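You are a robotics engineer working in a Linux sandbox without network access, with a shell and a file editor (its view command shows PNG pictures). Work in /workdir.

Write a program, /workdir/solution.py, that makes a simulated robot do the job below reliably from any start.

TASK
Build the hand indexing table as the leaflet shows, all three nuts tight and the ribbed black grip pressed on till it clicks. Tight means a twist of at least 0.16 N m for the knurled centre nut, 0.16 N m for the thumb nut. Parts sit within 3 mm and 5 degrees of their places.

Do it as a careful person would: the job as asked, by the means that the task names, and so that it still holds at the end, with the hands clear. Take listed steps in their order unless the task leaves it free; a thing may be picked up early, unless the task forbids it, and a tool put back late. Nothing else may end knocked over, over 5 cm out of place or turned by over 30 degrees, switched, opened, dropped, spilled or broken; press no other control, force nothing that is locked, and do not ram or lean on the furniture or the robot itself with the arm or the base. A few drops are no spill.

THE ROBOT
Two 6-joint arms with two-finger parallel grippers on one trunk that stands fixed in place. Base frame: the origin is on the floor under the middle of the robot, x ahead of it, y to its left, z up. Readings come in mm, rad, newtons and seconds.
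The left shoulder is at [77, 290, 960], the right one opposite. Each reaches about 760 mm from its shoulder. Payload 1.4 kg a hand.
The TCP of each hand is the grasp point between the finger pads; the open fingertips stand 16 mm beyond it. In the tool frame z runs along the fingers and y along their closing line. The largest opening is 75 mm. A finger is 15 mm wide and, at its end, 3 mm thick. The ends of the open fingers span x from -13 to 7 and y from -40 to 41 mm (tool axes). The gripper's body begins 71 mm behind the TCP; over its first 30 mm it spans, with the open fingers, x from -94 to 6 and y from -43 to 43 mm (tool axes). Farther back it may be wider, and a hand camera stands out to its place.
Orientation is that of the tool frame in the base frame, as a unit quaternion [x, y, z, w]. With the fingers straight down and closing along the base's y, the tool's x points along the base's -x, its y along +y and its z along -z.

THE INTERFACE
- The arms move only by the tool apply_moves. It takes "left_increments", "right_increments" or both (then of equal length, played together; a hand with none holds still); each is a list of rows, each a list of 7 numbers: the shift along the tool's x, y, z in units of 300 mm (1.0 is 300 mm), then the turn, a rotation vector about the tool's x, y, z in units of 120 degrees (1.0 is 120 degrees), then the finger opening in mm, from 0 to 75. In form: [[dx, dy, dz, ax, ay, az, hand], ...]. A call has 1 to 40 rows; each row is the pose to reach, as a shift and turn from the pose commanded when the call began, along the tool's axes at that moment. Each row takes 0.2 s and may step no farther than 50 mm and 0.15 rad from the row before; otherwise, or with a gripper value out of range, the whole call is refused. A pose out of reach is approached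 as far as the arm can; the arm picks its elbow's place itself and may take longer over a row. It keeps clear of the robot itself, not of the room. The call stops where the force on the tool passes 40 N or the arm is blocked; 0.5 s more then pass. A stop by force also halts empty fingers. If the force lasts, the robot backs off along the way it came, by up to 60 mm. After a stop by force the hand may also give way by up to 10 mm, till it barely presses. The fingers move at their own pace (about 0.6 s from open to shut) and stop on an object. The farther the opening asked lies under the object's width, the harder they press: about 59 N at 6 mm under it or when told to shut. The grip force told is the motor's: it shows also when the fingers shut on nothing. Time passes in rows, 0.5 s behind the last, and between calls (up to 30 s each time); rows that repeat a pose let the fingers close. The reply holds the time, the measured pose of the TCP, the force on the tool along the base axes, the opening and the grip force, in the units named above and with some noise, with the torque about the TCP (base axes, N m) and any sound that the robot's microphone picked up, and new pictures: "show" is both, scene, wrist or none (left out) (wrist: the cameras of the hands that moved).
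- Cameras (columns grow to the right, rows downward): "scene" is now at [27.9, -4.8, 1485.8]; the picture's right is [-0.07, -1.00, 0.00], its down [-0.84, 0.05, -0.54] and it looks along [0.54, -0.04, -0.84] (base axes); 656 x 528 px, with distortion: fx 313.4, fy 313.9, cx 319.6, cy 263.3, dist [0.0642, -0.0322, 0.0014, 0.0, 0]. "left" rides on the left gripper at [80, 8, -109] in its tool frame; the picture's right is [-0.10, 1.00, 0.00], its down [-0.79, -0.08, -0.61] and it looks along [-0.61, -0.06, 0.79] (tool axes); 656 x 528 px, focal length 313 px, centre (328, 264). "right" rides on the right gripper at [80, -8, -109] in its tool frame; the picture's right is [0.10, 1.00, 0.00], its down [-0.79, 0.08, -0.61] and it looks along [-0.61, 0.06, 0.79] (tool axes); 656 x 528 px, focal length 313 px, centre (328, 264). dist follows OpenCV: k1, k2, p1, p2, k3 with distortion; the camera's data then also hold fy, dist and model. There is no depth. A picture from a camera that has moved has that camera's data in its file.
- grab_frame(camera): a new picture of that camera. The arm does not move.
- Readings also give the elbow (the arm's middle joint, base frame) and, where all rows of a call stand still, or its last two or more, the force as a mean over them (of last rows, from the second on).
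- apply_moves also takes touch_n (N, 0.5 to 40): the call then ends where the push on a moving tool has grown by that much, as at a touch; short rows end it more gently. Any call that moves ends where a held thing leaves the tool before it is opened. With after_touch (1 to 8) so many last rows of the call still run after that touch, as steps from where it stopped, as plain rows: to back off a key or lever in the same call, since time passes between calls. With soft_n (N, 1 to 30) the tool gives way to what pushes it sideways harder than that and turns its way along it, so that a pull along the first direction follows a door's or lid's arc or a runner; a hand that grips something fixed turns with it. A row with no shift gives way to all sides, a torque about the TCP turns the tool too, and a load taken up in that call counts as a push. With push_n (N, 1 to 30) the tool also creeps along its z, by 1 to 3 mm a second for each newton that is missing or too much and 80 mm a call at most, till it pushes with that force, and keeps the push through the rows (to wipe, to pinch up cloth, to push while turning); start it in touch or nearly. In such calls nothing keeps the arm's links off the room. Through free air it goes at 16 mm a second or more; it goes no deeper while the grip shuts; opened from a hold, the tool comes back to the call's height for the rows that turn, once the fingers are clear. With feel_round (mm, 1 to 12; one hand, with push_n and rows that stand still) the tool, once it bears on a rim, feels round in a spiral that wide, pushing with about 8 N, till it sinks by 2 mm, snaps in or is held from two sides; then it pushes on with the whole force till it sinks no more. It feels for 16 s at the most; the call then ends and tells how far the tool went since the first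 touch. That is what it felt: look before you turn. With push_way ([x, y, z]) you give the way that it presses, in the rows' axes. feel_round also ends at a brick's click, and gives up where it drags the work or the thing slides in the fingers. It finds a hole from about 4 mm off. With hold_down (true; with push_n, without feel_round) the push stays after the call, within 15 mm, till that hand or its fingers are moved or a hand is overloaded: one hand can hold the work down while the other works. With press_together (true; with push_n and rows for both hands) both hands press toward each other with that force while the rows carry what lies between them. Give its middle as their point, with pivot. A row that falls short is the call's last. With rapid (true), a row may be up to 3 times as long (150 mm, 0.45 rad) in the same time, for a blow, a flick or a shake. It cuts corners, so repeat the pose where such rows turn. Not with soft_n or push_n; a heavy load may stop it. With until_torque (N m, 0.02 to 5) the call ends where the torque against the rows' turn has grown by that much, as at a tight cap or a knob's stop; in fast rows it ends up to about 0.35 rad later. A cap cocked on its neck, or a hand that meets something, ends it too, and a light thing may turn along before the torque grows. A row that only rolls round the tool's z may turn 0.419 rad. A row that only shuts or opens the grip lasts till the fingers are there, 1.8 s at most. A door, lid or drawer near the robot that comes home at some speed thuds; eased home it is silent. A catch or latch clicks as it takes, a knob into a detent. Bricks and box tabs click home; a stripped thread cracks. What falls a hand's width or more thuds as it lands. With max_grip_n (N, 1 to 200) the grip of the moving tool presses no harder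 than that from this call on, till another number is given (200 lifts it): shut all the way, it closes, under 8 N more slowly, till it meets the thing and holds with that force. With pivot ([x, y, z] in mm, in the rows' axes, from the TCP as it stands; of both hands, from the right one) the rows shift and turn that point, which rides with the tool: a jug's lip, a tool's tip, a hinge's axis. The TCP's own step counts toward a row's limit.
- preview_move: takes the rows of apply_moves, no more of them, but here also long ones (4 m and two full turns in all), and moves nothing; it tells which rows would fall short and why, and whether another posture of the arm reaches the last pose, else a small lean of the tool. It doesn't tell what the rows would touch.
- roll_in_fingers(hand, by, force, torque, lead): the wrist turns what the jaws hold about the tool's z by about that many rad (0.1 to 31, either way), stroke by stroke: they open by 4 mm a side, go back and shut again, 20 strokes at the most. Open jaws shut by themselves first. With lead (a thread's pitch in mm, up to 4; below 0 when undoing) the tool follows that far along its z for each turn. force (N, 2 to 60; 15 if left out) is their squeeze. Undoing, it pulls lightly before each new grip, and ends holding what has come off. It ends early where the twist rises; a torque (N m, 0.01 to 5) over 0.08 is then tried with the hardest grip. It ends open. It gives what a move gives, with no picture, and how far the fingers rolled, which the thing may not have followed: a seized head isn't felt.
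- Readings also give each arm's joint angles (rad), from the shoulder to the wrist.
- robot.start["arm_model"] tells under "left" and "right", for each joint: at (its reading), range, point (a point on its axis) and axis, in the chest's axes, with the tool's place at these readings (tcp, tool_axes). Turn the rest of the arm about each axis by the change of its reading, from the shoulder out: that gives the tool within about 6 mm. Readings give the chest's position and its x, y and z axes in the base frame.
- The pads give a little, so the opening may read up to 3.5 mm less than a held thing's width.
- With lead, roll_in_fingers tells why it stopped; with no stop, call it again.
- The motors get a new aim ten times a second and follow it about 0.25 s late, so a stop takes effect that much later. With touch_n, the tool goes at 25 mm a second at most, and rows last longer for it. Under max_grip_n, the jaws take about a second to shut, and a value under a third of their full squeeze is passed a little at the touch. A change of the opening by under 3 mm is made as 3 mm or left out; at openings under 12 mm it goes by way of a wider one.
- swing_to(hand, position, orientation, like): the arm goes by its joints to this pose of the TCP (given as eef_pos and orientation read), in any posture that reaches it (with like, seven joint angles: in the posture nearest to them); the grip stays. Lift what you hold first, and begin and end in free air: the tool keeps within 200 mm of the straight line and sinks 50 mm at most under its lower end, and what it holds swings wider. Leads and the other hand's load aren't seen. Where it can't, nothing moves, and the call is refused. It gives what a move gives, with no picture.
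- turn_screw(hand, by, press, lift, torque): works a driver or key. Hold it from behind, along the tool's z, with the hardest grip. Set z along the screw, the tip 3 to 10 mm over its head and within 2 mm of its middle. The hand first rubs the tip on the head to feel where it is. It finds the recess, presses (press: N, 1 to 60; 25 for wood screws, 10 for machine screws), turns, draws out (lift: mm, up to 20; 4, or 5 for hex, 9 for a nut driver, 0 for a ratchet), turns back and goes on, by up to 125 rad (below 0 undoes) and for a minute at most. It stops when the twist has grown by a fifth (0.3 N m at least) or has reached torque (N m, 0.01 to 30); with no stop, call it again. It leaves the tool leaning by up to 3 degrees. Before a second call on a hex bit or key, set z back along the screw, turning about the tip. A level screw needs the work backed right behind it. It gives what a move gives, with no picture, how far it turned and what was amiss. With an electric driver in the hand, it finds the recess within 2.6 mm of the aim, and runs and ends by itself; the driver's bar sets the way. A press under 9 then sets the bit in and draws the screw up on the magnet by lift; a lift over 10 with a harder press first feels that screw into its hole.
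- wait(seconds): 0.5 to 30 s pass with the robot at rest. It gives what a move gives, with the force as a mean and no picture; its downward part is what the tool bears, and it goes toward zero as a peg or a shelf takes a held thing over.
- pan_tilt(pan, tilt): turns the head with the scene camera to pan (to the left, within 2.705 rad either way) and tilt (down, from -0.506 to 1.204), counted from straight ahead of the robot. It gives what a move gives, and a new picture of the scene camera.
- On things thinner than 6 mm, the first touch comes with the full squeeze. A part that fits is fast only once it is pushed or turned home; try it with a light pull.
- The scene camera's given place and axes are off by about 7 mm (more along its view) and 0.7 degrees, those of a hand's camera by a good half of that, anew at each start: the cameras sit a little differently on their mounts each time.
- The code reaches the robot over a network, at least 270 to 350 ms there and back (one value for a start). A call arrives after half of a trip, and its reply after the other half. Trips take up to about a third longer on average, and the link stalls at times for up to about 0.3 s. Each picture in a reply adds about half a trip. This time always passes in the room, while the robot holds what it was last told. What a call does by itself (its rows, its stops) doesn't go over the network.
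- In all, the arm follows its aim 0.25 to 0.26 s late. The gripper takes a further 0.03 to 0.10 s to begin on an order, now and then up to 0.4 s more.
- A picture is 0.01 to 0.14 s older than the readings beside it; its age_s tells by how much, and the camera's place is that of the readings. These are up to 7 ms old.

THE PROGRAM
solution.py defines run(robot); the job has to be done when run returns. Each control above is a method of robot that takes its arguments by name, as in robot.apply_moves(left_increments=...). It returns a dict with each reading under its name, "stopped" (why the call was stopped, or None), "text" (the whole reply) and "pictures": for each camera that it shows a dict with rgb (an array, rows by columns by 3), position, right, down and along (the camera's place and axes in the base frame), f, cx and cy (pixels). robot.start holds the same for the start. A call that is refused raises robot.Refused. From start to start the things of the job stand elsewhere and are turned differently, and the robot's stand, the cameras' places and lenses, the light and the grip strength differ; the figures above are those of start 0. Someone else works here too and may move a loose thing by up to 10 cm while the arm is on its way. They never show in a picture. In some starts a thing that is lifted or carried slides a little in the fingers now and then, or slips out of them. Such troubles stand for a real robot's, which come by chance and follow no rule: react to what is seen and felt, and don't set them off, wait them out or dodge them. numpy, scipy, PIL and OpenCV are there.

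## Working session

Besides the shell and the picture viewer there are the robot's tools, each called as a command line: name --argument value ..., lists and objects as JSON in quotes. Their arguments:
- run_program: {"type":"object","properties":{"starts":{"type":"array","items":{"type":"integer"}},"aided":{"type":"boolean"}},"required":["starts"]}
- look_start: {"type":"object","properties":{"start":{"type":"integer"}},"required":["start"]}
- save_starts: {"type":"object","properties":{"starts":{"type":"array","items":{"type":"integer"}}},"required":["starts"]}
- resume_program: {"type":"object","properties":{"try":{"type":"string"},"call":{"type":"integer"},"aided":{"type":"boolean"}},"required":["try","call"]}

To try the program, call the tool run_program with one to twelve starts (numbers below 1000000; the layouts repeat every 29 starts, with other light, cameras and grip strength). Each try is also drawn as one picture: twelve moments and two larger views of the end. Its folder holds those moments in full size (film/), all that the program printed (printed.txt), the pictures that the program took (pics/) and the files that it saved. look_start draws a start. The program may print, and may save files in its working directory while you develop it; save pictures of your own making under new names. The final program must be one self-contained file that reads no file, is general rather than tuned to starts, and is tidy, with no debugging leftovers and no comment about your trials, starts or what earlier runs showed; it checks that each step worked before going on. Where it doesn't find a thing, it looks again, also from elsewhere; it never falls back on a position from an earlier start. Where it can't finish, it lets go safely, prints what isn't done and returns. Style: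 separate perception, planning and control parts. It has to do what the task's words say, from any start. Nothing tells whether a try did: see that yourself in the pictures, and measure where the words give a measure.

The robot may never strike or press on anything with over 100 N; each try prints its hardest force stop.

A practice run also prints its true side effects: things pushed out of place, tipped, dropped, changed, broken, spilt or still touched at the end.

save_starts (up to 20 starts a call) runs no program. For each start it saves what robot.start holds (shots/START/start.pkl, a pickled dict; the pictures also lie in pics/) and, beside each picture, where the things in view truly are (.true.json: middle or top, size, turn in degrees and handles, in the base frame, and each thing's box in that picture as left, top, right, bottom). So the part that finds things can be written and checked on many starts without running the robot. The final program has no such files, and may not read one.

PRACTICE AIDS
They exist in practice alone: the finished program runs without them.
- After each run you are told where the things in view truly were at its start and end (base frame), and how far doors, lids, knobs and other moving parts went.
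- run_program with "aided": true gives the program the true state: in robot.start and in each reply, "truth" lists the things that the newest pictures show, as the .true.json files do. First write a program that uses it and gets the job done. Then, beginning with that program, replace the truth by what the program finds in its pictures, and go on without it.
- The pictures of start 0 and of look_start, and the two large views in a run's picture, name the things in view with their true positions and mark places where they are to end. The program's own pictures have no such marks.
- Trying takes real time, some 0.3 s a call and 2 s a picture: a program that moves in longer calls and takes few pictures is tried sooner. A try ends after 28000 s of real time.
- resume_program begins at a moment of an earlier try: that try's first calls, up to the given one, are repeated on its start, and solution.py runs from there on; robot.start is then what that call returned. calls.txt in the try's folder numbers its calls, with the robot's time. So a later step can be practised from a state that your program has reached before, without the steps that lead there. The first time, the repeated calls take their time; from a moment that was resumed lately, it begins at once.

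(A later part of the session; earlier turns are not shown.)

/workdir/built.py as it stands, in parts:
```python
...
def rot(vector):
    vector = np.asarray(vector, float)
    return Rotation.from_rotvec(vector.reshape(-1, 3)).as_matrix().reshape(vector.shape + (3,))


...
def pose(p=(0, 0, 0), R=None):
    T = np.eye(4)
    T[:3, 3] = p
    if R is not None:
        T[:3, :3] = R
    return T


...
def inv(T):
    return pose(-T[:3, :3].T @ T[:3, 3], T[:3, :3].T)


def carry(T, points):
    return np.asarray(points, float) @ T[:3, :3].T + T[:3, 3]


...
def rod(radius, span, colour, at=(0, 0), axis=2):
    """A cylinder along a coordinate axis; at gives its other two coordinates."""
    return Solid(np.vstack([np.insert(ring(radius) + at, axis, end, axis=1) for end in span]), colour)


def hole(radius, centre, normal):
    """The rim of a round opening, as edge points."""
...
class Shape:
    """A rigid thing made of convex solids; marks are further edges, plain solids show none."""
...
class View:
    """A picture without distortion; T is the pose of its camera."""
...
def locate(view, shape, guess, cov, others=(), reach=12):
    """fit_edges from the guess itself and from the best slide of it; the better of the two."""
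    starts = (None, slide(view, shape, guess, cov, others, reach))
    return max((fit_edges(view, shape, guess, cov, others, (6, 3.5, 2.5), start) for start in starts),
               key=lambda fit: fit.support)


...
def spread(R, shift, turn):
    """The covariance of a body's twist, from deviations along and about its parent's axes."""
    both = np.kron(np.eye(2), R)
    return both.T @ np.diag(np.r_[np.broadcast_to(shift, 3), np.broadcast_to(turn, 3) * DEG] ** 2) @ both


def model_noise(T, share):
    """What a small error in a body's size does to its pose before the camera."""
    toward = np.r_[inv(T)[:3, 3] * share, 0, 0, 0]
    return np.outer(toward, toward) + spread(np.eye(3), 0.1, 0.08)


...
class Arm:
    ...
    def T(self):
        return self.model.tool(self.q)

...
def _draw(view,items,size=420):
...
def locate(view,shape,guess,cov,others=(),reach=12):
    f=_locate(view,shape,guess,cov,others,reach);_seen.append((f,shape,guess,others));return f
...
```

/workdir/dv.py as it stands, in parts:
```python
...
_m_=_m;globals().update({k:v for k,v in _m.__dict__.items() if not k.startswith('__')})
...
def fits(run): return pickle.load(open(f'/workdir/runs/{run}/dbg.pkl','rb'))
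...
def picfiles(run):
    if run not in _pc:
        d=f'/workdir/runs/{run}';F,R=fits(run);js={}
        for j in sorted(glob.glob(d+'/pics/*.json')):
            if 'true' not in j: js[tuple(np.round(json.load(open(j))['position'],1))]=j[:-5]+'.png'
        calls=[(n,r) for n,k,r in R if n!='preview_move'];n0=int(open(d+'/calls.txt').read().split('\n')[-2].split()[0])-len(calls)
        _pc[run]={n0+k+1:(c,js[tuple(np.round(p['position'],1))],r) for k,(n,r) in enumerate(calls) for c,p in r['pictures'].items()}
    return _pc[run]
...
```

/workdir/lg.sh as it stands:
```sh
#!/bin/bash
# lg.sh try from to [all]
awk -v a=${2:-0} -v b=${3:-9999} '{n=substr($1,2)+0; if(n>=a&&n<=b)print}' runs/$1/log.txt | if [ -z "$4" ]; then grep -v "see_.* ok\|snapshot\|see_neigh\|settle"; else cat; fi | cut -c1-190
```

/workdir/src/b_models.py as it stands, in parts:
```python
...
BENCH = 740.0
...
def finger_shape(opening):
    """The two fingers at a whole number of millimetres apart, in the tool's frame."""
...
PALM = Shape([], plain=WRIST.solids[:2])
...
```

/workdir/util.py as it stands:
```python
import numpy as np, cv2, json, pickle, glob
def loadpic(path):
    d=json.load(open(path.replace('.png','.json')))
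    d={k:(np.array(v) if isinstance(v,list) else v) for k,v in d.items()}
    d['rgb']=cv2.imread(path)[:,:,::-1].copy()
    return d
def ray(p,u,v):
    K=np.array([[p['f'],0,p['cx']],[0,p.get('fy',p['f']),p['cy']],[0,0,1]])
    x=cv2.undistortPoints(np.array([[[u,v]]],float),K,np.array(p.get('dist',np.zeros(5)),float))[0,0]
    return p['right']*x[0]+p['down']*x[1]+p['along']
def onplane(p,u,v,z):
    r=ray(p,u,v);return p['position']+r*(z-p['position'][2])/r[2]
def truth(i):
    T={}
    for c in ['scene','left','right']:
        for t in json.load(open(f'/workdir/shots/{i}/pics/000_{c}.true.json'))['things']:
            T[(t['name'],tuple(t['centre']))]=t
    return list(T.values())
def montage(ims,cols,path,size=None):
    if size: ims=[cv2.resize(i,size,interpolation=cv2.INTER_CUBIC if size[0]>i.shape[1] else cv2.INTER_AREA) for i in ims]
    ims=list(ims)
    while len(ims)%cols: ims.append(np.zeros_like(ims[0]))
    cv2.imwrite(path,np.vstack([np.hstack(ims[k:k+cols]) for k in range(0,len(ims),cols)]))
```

```bash
cd /workdir; ./lg.sh 034_start35 404 566 all | grep -v "see_base\|travel\|settle\|snapshot\|turn \|twists\|feed" | sed 's/cam moved.*//; s/ d \[.*//' | cut -c1-150 | awk '!/centre nut|face plate|hand grip|saddle|cradle|stand/' | head -120
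```

```text
[404] see_part left thumb nut ok sup [0.65 0.66] n 138
[404] == thumb nut left final lean 5 t 1016.8
[406] see_part left thumb nut ok sup [0.6  0.61] n 138
[410]    gripped 23.7 43.0 room 6.0
[411] apply_moves {'stopped': 'stopped in row 5 (left hand): the held thing left the tool; the commanded pose is now the measured one'}
[411] TROUBLE the left arm stopped: stopped in row 5 (left hand): the held thing left the tool; the commanded pose is now the measured one
[414]    rests [([0, 0, -1], 0.48, 0.65, 136), ([0, 0, 1], 0.44, 0.57, 200)]
[414] see_part left thumb nut ok sup [0.02 0.65 0.16 0.57] n 136
[417]    rests [([0, 0, -1], 0.59, 0.65, 136), ([0, 0, 1], 0.51, 0.56, 200)]
[417] see_part right thumb nut ok sup [0.65 0.23 0.56 0.56] n 136
[420]    rests [([0, 0, -1], 0.64, 0.67, 138), ([1, 0, 0], 0.25, 0.29, 146), ([0, 0, 1], 0.58, 0.62, 202)]
[420] see_part left thumb nut ok sup [0.67 0.67 0.22 0.29 0.62] n 138
[423] see_part right thumb nut ok sup [0.68 0.68] n 138
[423] see_part right sample gear ok sup [0.36 0.36] n 243
[423] == thumb nut right final lean 20 t 1078.5
[425] see_part right thumb nut ok sup [0.63 0.63] n 138
[427]    gripped 23.6 41.8 room 6.0
[429] see_load right thumb nut NO sup [0.1  0.11 0.11 0.16 0.18 0.22 0.13 0.11 0.11 0.13 0.11 0.08 0.15 0.15 0.15] n 101
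[429] TROUBLE it isn't seen in the fingers
[430] apply_moves {'stopped': 'stopped in row 1 (right hand): the held thing left the tool; the commanded pose is now the measured one'}
[432]    rests [([0, 0, -1], 0.47, 0.67, 136), ([0, 0, 1], 0.26, 0.39, 202)]
[432] see_part right thumb nut ok sup [0.66 0.67 0.22 0.39] n 136
[434]    rests [([0, 0, -1], 0.41, 0.57, 134), ([0, 0, 1], 0.24, 0.33, 198)]
[434] see_part right thumb nut ok sup [0.57 0.57 0.15 0.33] n 134
[436]    rests [([0, 0, -1], 0.46, 0.66, 138), ([0, 0, 1], 0.3, 0.44, 204)]
[436] see_part right thumb nut ok sup [0.66 0.66 0.27 0.44] n 138
[436] see_part right sample gear ok sup [0.4  0.42] n 243
[436] == thumb nut right final lean 25 t 1107.0
[438]    rests [([0, 0, -1], 0.42, 0.61, 138), ([0, 0, 1], 0.25, 0.37, 194)]
[438] see_part right thumb nut ok sup [0.61 0.61 0.24 0.14 0.37] n 138
[440]    gripped 23.8 41.1 room 6.0
[442] see_load right thumb nut ok sup [0.67 0.67] n 109
[444] see_load right thumb nut ok sup [0.55 0.54] n 113
[446] see_load right thumb nut ok sup [0.47 0.47] n 108
[448] see_load right thumb nut ok sup [0.5  0.53] n 98
[450] see_load right thumb nut ok sup [0.47 0.47] n 108
[452] see_load right thumb nut ok sup [0.46 0.47] n 112
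[452]    first stroke 18 3
[455]    pull 0.6933443023259542
[460] see_seated right thumb nut ok sup [0.58 0.57 0.57] n 138
[460]    seat thumb nut 4.732471950695411
[460]    stroke left 27 0.16000000000000003
[507] see_seated left thumb nut ok sup [0.57 0.57 0.59] n 138
[507]    seat thumb nut -0.4998797406755003
[510]    rests [([0, 0, -1], 0.37, 0.42, 155), ([0, 0, 1], 0.46, 0.51, 187)]
[510] see_part right thumb nut ok sup [0.42 0.42 0.17 0.2  0.5  0.51 0.5 ] n 187
[510] == thumb nut right STAGE lean 46 t 1357.6
[512]    rests [([0, 0, -1], 0.39, 0.45, 158), ([0, 0, 1], 0.37, 0.41, 189)]
[512] see_part right thumb nut ok sup [0.45 0.45 0.21 0.19 0.41 0.41 0.42] n 158
[512] TROUBLE it doesn't lie as it did a moment ago
[516]    rests [([0, 0, -1], 0.54, 0.6, 138), ([0, 0, 1], 0.46, 0.51, 202)]
[516] see_part right thumb nut ok sup [0.6  0.6  0.2  0.51] n 138
[516] == thumb nut right DRAG lean 5 t 1375.2
[518]    rests [([0, 0, -1], 0.55, 0.62, 132), ([0, 0, 1], 0.46, 0.52, 196)]
[518] see_part right thumb nut ok sup [0.62 0.62 0.15 0.52] n 132
[520]    touch [0.4 0.5 0.9] by [-20.  13.   0.]
[526]    rests [([0, 0, -1], 0.6, 0.66, 138), ([0, 0, 1], 0.53, 0.56, 202)]
[526] see_part right thumb nut ok sup [0.66 0.66 0.24 0.56] n 138
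[526]    dragged [-23.2  12.    0. ] turned 3
[529]    rests [([0, 0, -1], 0.57, 0.62, 138), ([1, 0, 0], 0.22, 0.26, 188), ([0, 0, 1], 0.54, 0.57, 202)]
[529] see_part left thumb nut ok sup [0.63 0.62 0.26 0.57] n 138
[531]    rests [([0, 0, -1], 0.56, 0.62, 149), ([1, 0, 0], 0.23, 0.31, 138), ([0, 0, 1], 0.47, 0.51, 190)]
[531] see_part left thumb nut ok sup [0.62 0.61 0.18 0.31 0.51 0.5  0.49] n 149
[533]    rests [([0, 0, -1], 0.6, 0.64, 136), ([0, 0, 1], 0.56, 0.6, 202)]
[533] see_part left thumb nut ok sup [0.64 0.64 0.19 0.6 ] n 136
[535]    rests [([0, 0, -1], 0.58, 0.64, 152), ([1, 0, 0], 0.21, 0.28, 138), ([0, 0, 1], 0.48, 0.51, 190)]
[535] see_part left thumb nut ok sup [0.64 0.64 0.19 0.28 0.5  0.51 0.51] n 152
[537]    rests [([0, 0, -1], 0.6, 0.64, 138), ([0, 0, 1], 0.55, 0.58, 204)]
[537] see_part left thumb nut ok sup [0.64 0.64 0.23 0.58] n 138
[537] TROUBLE it shows differently at each look
[539]    rests [([0, 0, -1], 0.56, 0.62, 149), ([1, 0, 0], 0.22, 0.28, 138), ([0, 0, 1], 0.47, 0.51, 190)]
[539] see_part left thumb nut ok sup [0.62 0.62 0.23 0.28 0.51 0.5  0.49] n 149
[541]    rests [([0, 0, -1], 0.59, 0.63, 136), ([0, 0, 1], 0.54, 0.57, 202)]
[541] see_part left thumb nut ok sup [0.62 0.63 0.19 0.57] n 136
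[543]    rests [([0, 0, -1], 0.59, 0.65, 149), ([0, 0, 1], 0.47, 0.51, 188)]
[543] see_part left thumb nut ok sup [0.64 0.65 0.19 0.14 0.51 0.5  0.5 ] n 149
[545]    rests [([0, 0, -1], 0.59, 0.64, 136), ([0, 0, 1], 0.55, 0.59, 202)]
[545] see_part left thumb nut ok sup [0.64 0.64 0.19 0.59] n 136
[547]    rests [([0, 0, -1], 0.58, 0.63, 149), ([1, 0, 0], 0.21, 0.29, 138), ([0, 0, 1], 0.47, 0.5, 190)]
[547] see_part left thumb nut ok sup [0.63 0.63 0.18 0.29 0.5  0.5  0.49] n 149
[547] TROUBLE it shows differently at each look
[549]    rests [([0, 0, -1], 0.56, 0.61, 138), ([1, 0, 0], 0.28, 0.34, 148), ([0, 0, 1], 0.54, 0.59, 204)]
[549] see_part left thumb nut ok sup [0.61 0.61 0.2  0.34 0.59] n 138
[551]    rests [([0, 0, -1], 0.58, 0.63, 149), ([0, 0, 1], 0.46, 0.5, 190)]
[551] see_part left thumb nut ok sup [0.63 0.63 0.23 0.22 0.5  0.48 0.49] n 149
[553]    rests [([0, 0, -1], 0.56, 0.61, 136), ([0, 0, 1], 0.56, 0.6, 204)]
[553] see_part left thumb nut ok sup [0.61 0.61 0.19 0.6 ] n 136
[555]    rests [([0, 0, -1], 0.44, 0.51, 156), ([0, 0, 1], 0.46, 0.51, 189)]
[555] see_part left thumb nut ok sup [0.51 0.5  0.19 0.17 0.5  0.51 0.5 ] n 156
[555] == thumb nut left STAGE lean 46 t 1482.3
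[557]    rests [([0, 0, -1], 0.43, 0.51, 158), ([0, 0, 1], 0.41, 0.47, 189)]
[557] see_part left thumb nut ok sup [0.51 0.51 0.12 0.19 0.46 0.47 0.47] n 158
[557] TROUBLE it doesn't lie as it did a moment ago
[561]    rests [([0, 0, -1], 0.56, 0.61, 138), ([1, 0, 0], 0.21, 0.25, 152), ([0, 0, 1], 0.54, 0.59, 202)]
[561] see_part left thumb nut ok sup [0.61 0.6  0.21 0.25 0.59 0.59] n 138
[564] see_part right thumb nut NO sup [0.53] n 155
[564] see_part right thumb nut NO sup [0.14 0.53] n 155
[564] TROUBLE it isn't where it was
```

```bash
cd /workdir; export OMP_NUM_THREADS=1; cat mo.py; python3 mo.py runs/034_start35 404 566 part,load
```

```text
import sys,glob,cv2,numpy as np
from util import montage
d=sys.argv[1] if '/' in sys.argv[1] else sorted(glob.glob(f'runs/{int(sys.argv[1]):03d}_*'))[0]
lo,hi=(int(sys.argv[2]),int(sys.argv[3])) if len(sys.argv)>3 else (0,9999)
pat=sys.argv[4] if len(sys.argv)>4 else ''
fs=[f for f in sorted(glob.glob(d+'/o[0-9]*.jpg')) if lo<=int(f.split('/')[-1][1:5])<=hi and any(p in f.split('/')[-1] for p in pat.split(','))]
n=len(fs);cols=min(n,3 if n<=6 else 4 if n<=12 else 5);sz=420 if n<=6 else 350 if n<=12 else 290
montage([cv2.imread(f) for f in fs[:25]],cols,'m.png',(sz,sz));print(n)
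40
```

View /workdir/m.png

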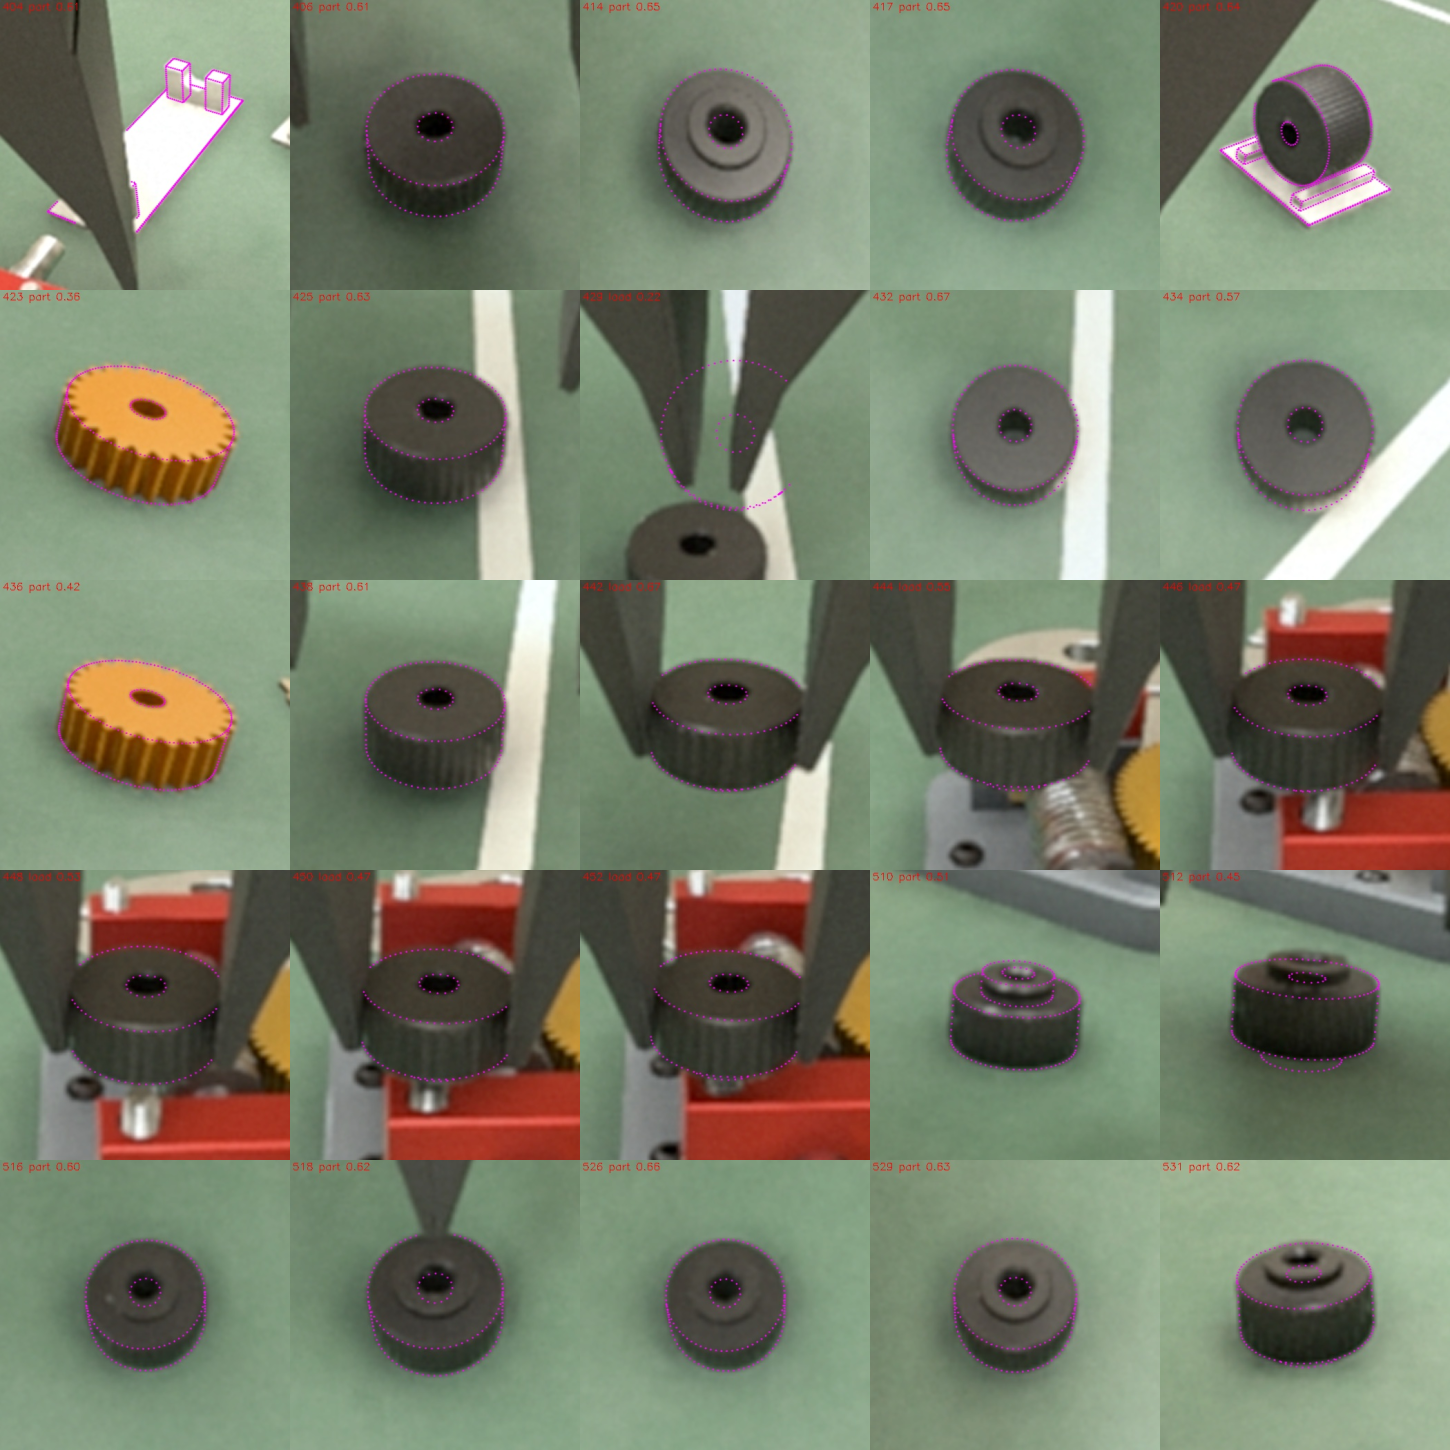

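```bash
cd /workdir; export OMP_NUM_THREADS=1 OPENBLAS_NUM_THREADS=1; cat > t10.py <<'E'
from dv import *
run='034_start35';F,R=fits(run)
def nut(r,rc,hc,bore,ch=0):
    return Shape([rod(r,(hc,14),'dark'),rod(rc,(0,hc),'dark')],[hole(bore,14*Z,Z),hole(bore,0*Z,-Z)])
D=[]
for x in F:
    if x['name']=='thumb nut' and x['what']=='see_part' and x['n'] in (414,417,420,510,512,516,518,529,531,535,555,557,404,406,425,432,436,438):
        _,fn,rep=picfiles(run)[x['n']];v=View(util.loadpic(fn));tool=inv(x['mount']);hand=[(finger_shape(round(x['width'])),tool),(PALM,tool)]
        D.append((x['n'],v,x['cam'],carry(x['cam']@x['T'],[0,0,7]),hand))
up=(404,406,425,432,436,438)
def sup(S,d,flip):
    n,v,cam,c,hand=d;T=pose([c[0],c[1],BENCH+14*flip],rot(X*np.pi*flip));f=locate(v,S,inv(cam)@T,spread(T[:3,:3],[3,3,1],[.3,.3,5])+model_noise(inv(cam)@T,.006),hand);return f
if __name__=='__main__':
  for p in [(12.3,7,4,3.15),(12.3,7,3,3.15),(12.3,7,2.5,3.15),(12.3,7,2,3.15),(12.3,6.5,3,3.15),(12.3,7.5,3,3.15),(12.3,7,3,3.4),(12.3,7,3,2.9),(12.1,7,3,3.15),(12.5,7,3,3.15)]:
    S=nut(*p);a=np.array([sup(S,d,d[0] not in up).support for d in D]);m=np.array([d[0] in up for d in D]);print(p,'%.3f %.3f'%(a[~m].mean(),a[m].mean()),a[~m].round(2))
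E
python3 t10.py; python3 - <<'E'
import sys;sys.path.insert(0,'/workdir')
from t10 import *
ims=[]
for d in D:
    if d[0] in (414,510,512,531,555,438):
        f=sup(nut(12.3,7,4,3.15),d,d[0] not in up);ims.append(_m_._draw(d[1],[(nut(12.3,7,4,3.15),f.T,d[4])],480)) if 0 else ims.append(sys.modules['solution']._draw(d[1],[(nut(12.3,7,4,3.15),f.T,d[4])],480))
montage(ims,3,'/workdir/m.png')
E
```

```text
(12.3, 7, 4, 3.15) 0.522 0.636 [0.57 0.56 0.61 0.5  0.44 0.51 0.52 0.57 0.5  0.5  0.5  0.49]
(12.3, 7, 3, 3.15) 0.540 0.584 [0.6  0.56 0.59 0.49 0.52 0.49 0.51 0.57 0.56 0.55 0.55 0.5 ]
(12.3, 7, 2.5, 3.15) 0.503 0.545 [0.6  0.54 0.55 0.45 0.49 0.46 0.49 0.54 0.51 0.48 0.49 0.45]
(12.3, 7, 2, 3.15) 0.441 0.529 [0.58 0.5  0.49 0.4  0.37 0.43 0.45 0.5  0.41 0.41 0.39 0.35]
(12.3, 6.5, 3, 3.15) 0.503 0.584 [0.55 0.5  0.53 0.45 0.49 0.46 0.46 0.52 0.53 0.53 0.52 0.49]
(12.3, 7.5, 3, 3.15) 0.530 0.584 [0.59 0.54 0.58 0.48 0.51 0.49 0.51 0.57 0.55 0.54 0.53 0.48]
(12.3, 7, 3, 3.4) 0.542 0.559 [0.63 0.56 0.61 0.49 0.53 0.47 0.49 0.58 0.56 0.55 0.55 0.51]
(12.3, 7, 3, 2.9) 0.534 0.594 [0.58 0.55 0.58 0.48 0.52 0.5  0.51 0.54 0.57 0.55 0.54 0.49]
(12.1, 7, 3, 3.15) 0.524 0.568 [0.6  0.54 0.58 0.48 0.51 0.47 0.49 0.56 0.54 0.54 0.51 0.46]
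(12.5, 7, 3, 3.15) 0.545 0.593 [0.59 0.55 0.59 0.48 0.54 0.49 0.51 0.56 0.57 0.57 0.56 0.52]
```

View /workdir/m.png

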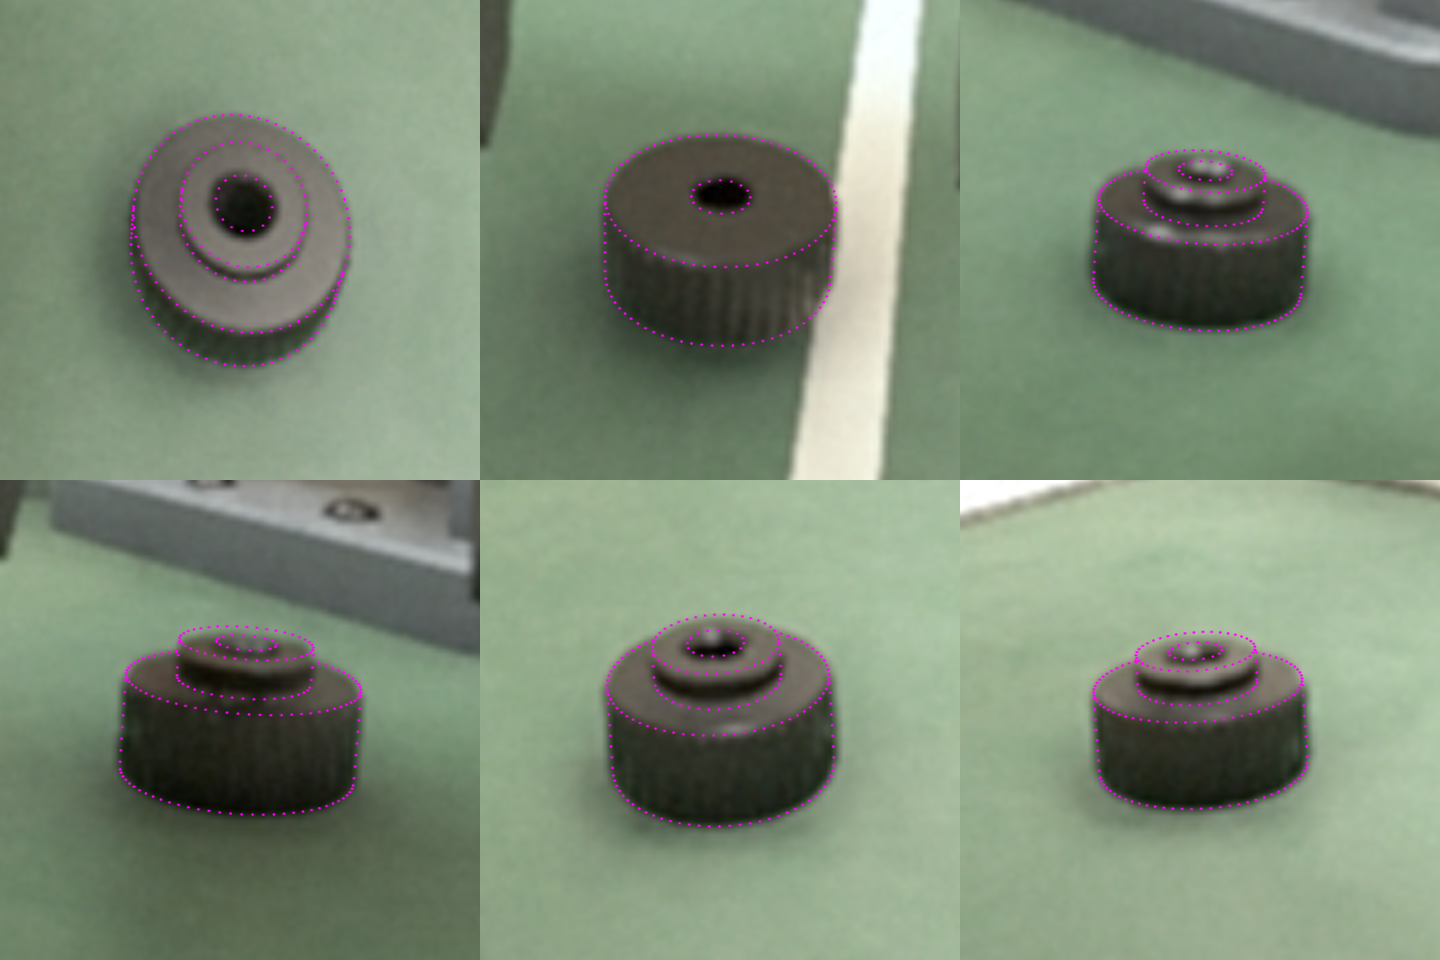

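```bash
cd /workdir && ls && wc -l src/*.py && cat mk.sh final.sh
```

```text
__pycache__
a.txt
b.txt
base.pkl
base2.pkl
built.py
cal1.py
cal2.py
cal3.py
cal4.py
cal5.py
cal6.py
cal7.py
cal8.py
crop.py
dbg.py
dev.py
dv.py
ed.py
exp1.py
explib.py
final.sh
fitdev.py
fr.py
hand.pkl
kin.py
lay29.pkl
layouts.pkl
leaf29.pkl
lf.py
lg.sh
lw.py
m.png
m2.png
mk.sh
mklay.py
mo.py
o0150_base.jpg
o0385_base.jpg
pics
pv.py
runs
shots
shp.py
shp2.py
shp3.py
sim.py
solution.py
src
src_bak_0830
src_bak_0940
src_old
start0
t1.py
t10.py
t11.py
t12.py
t13.py
t14.py
t15.py
t2.py
t3.py
t4.py
t5.py
t6.py
t7.py
t8.py
t9.py
tr.sh
util.py
v.py
x1.py
x2.py
x3.py
x4.py
x5.py
x6.py
x7.py
x8.py
x9.py
x_drop.py
x_lay.py
zo.py
   200 src/a_geometry.py
   157 src/b_models.py
   267 src/c_vision.py
   128 src/d_parts.py
   130 src/e_arm_model.py
   302 src/f_world.py
   427 src/g_planning.py
   174 src/h_control.py
   330 src/i_skills.py
   263 src/j_job.py
  2378 total
#!/bin/bash
# mk.sh [try snapshot]
cd /workdir; cat src/*.py dbg.py $X > solution.py
if [ -n "$1" ]; then echo "RESUME='/workdir/runs/$1/snap$2.pkl'" >> solution.py; else echo "RESUME=None" >> solution.py; fi
python3 -m py_compile solution.py && echo built
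#!/bin/bash
# the program without development lines
cd /workdir; cat src/*.py | grep -v '^\s*log(\|^\s*snapshot(' > solution.py; python3 -m py_compile solution.py && echo clean built; awk 'length>120' solution.py | wc -l
```

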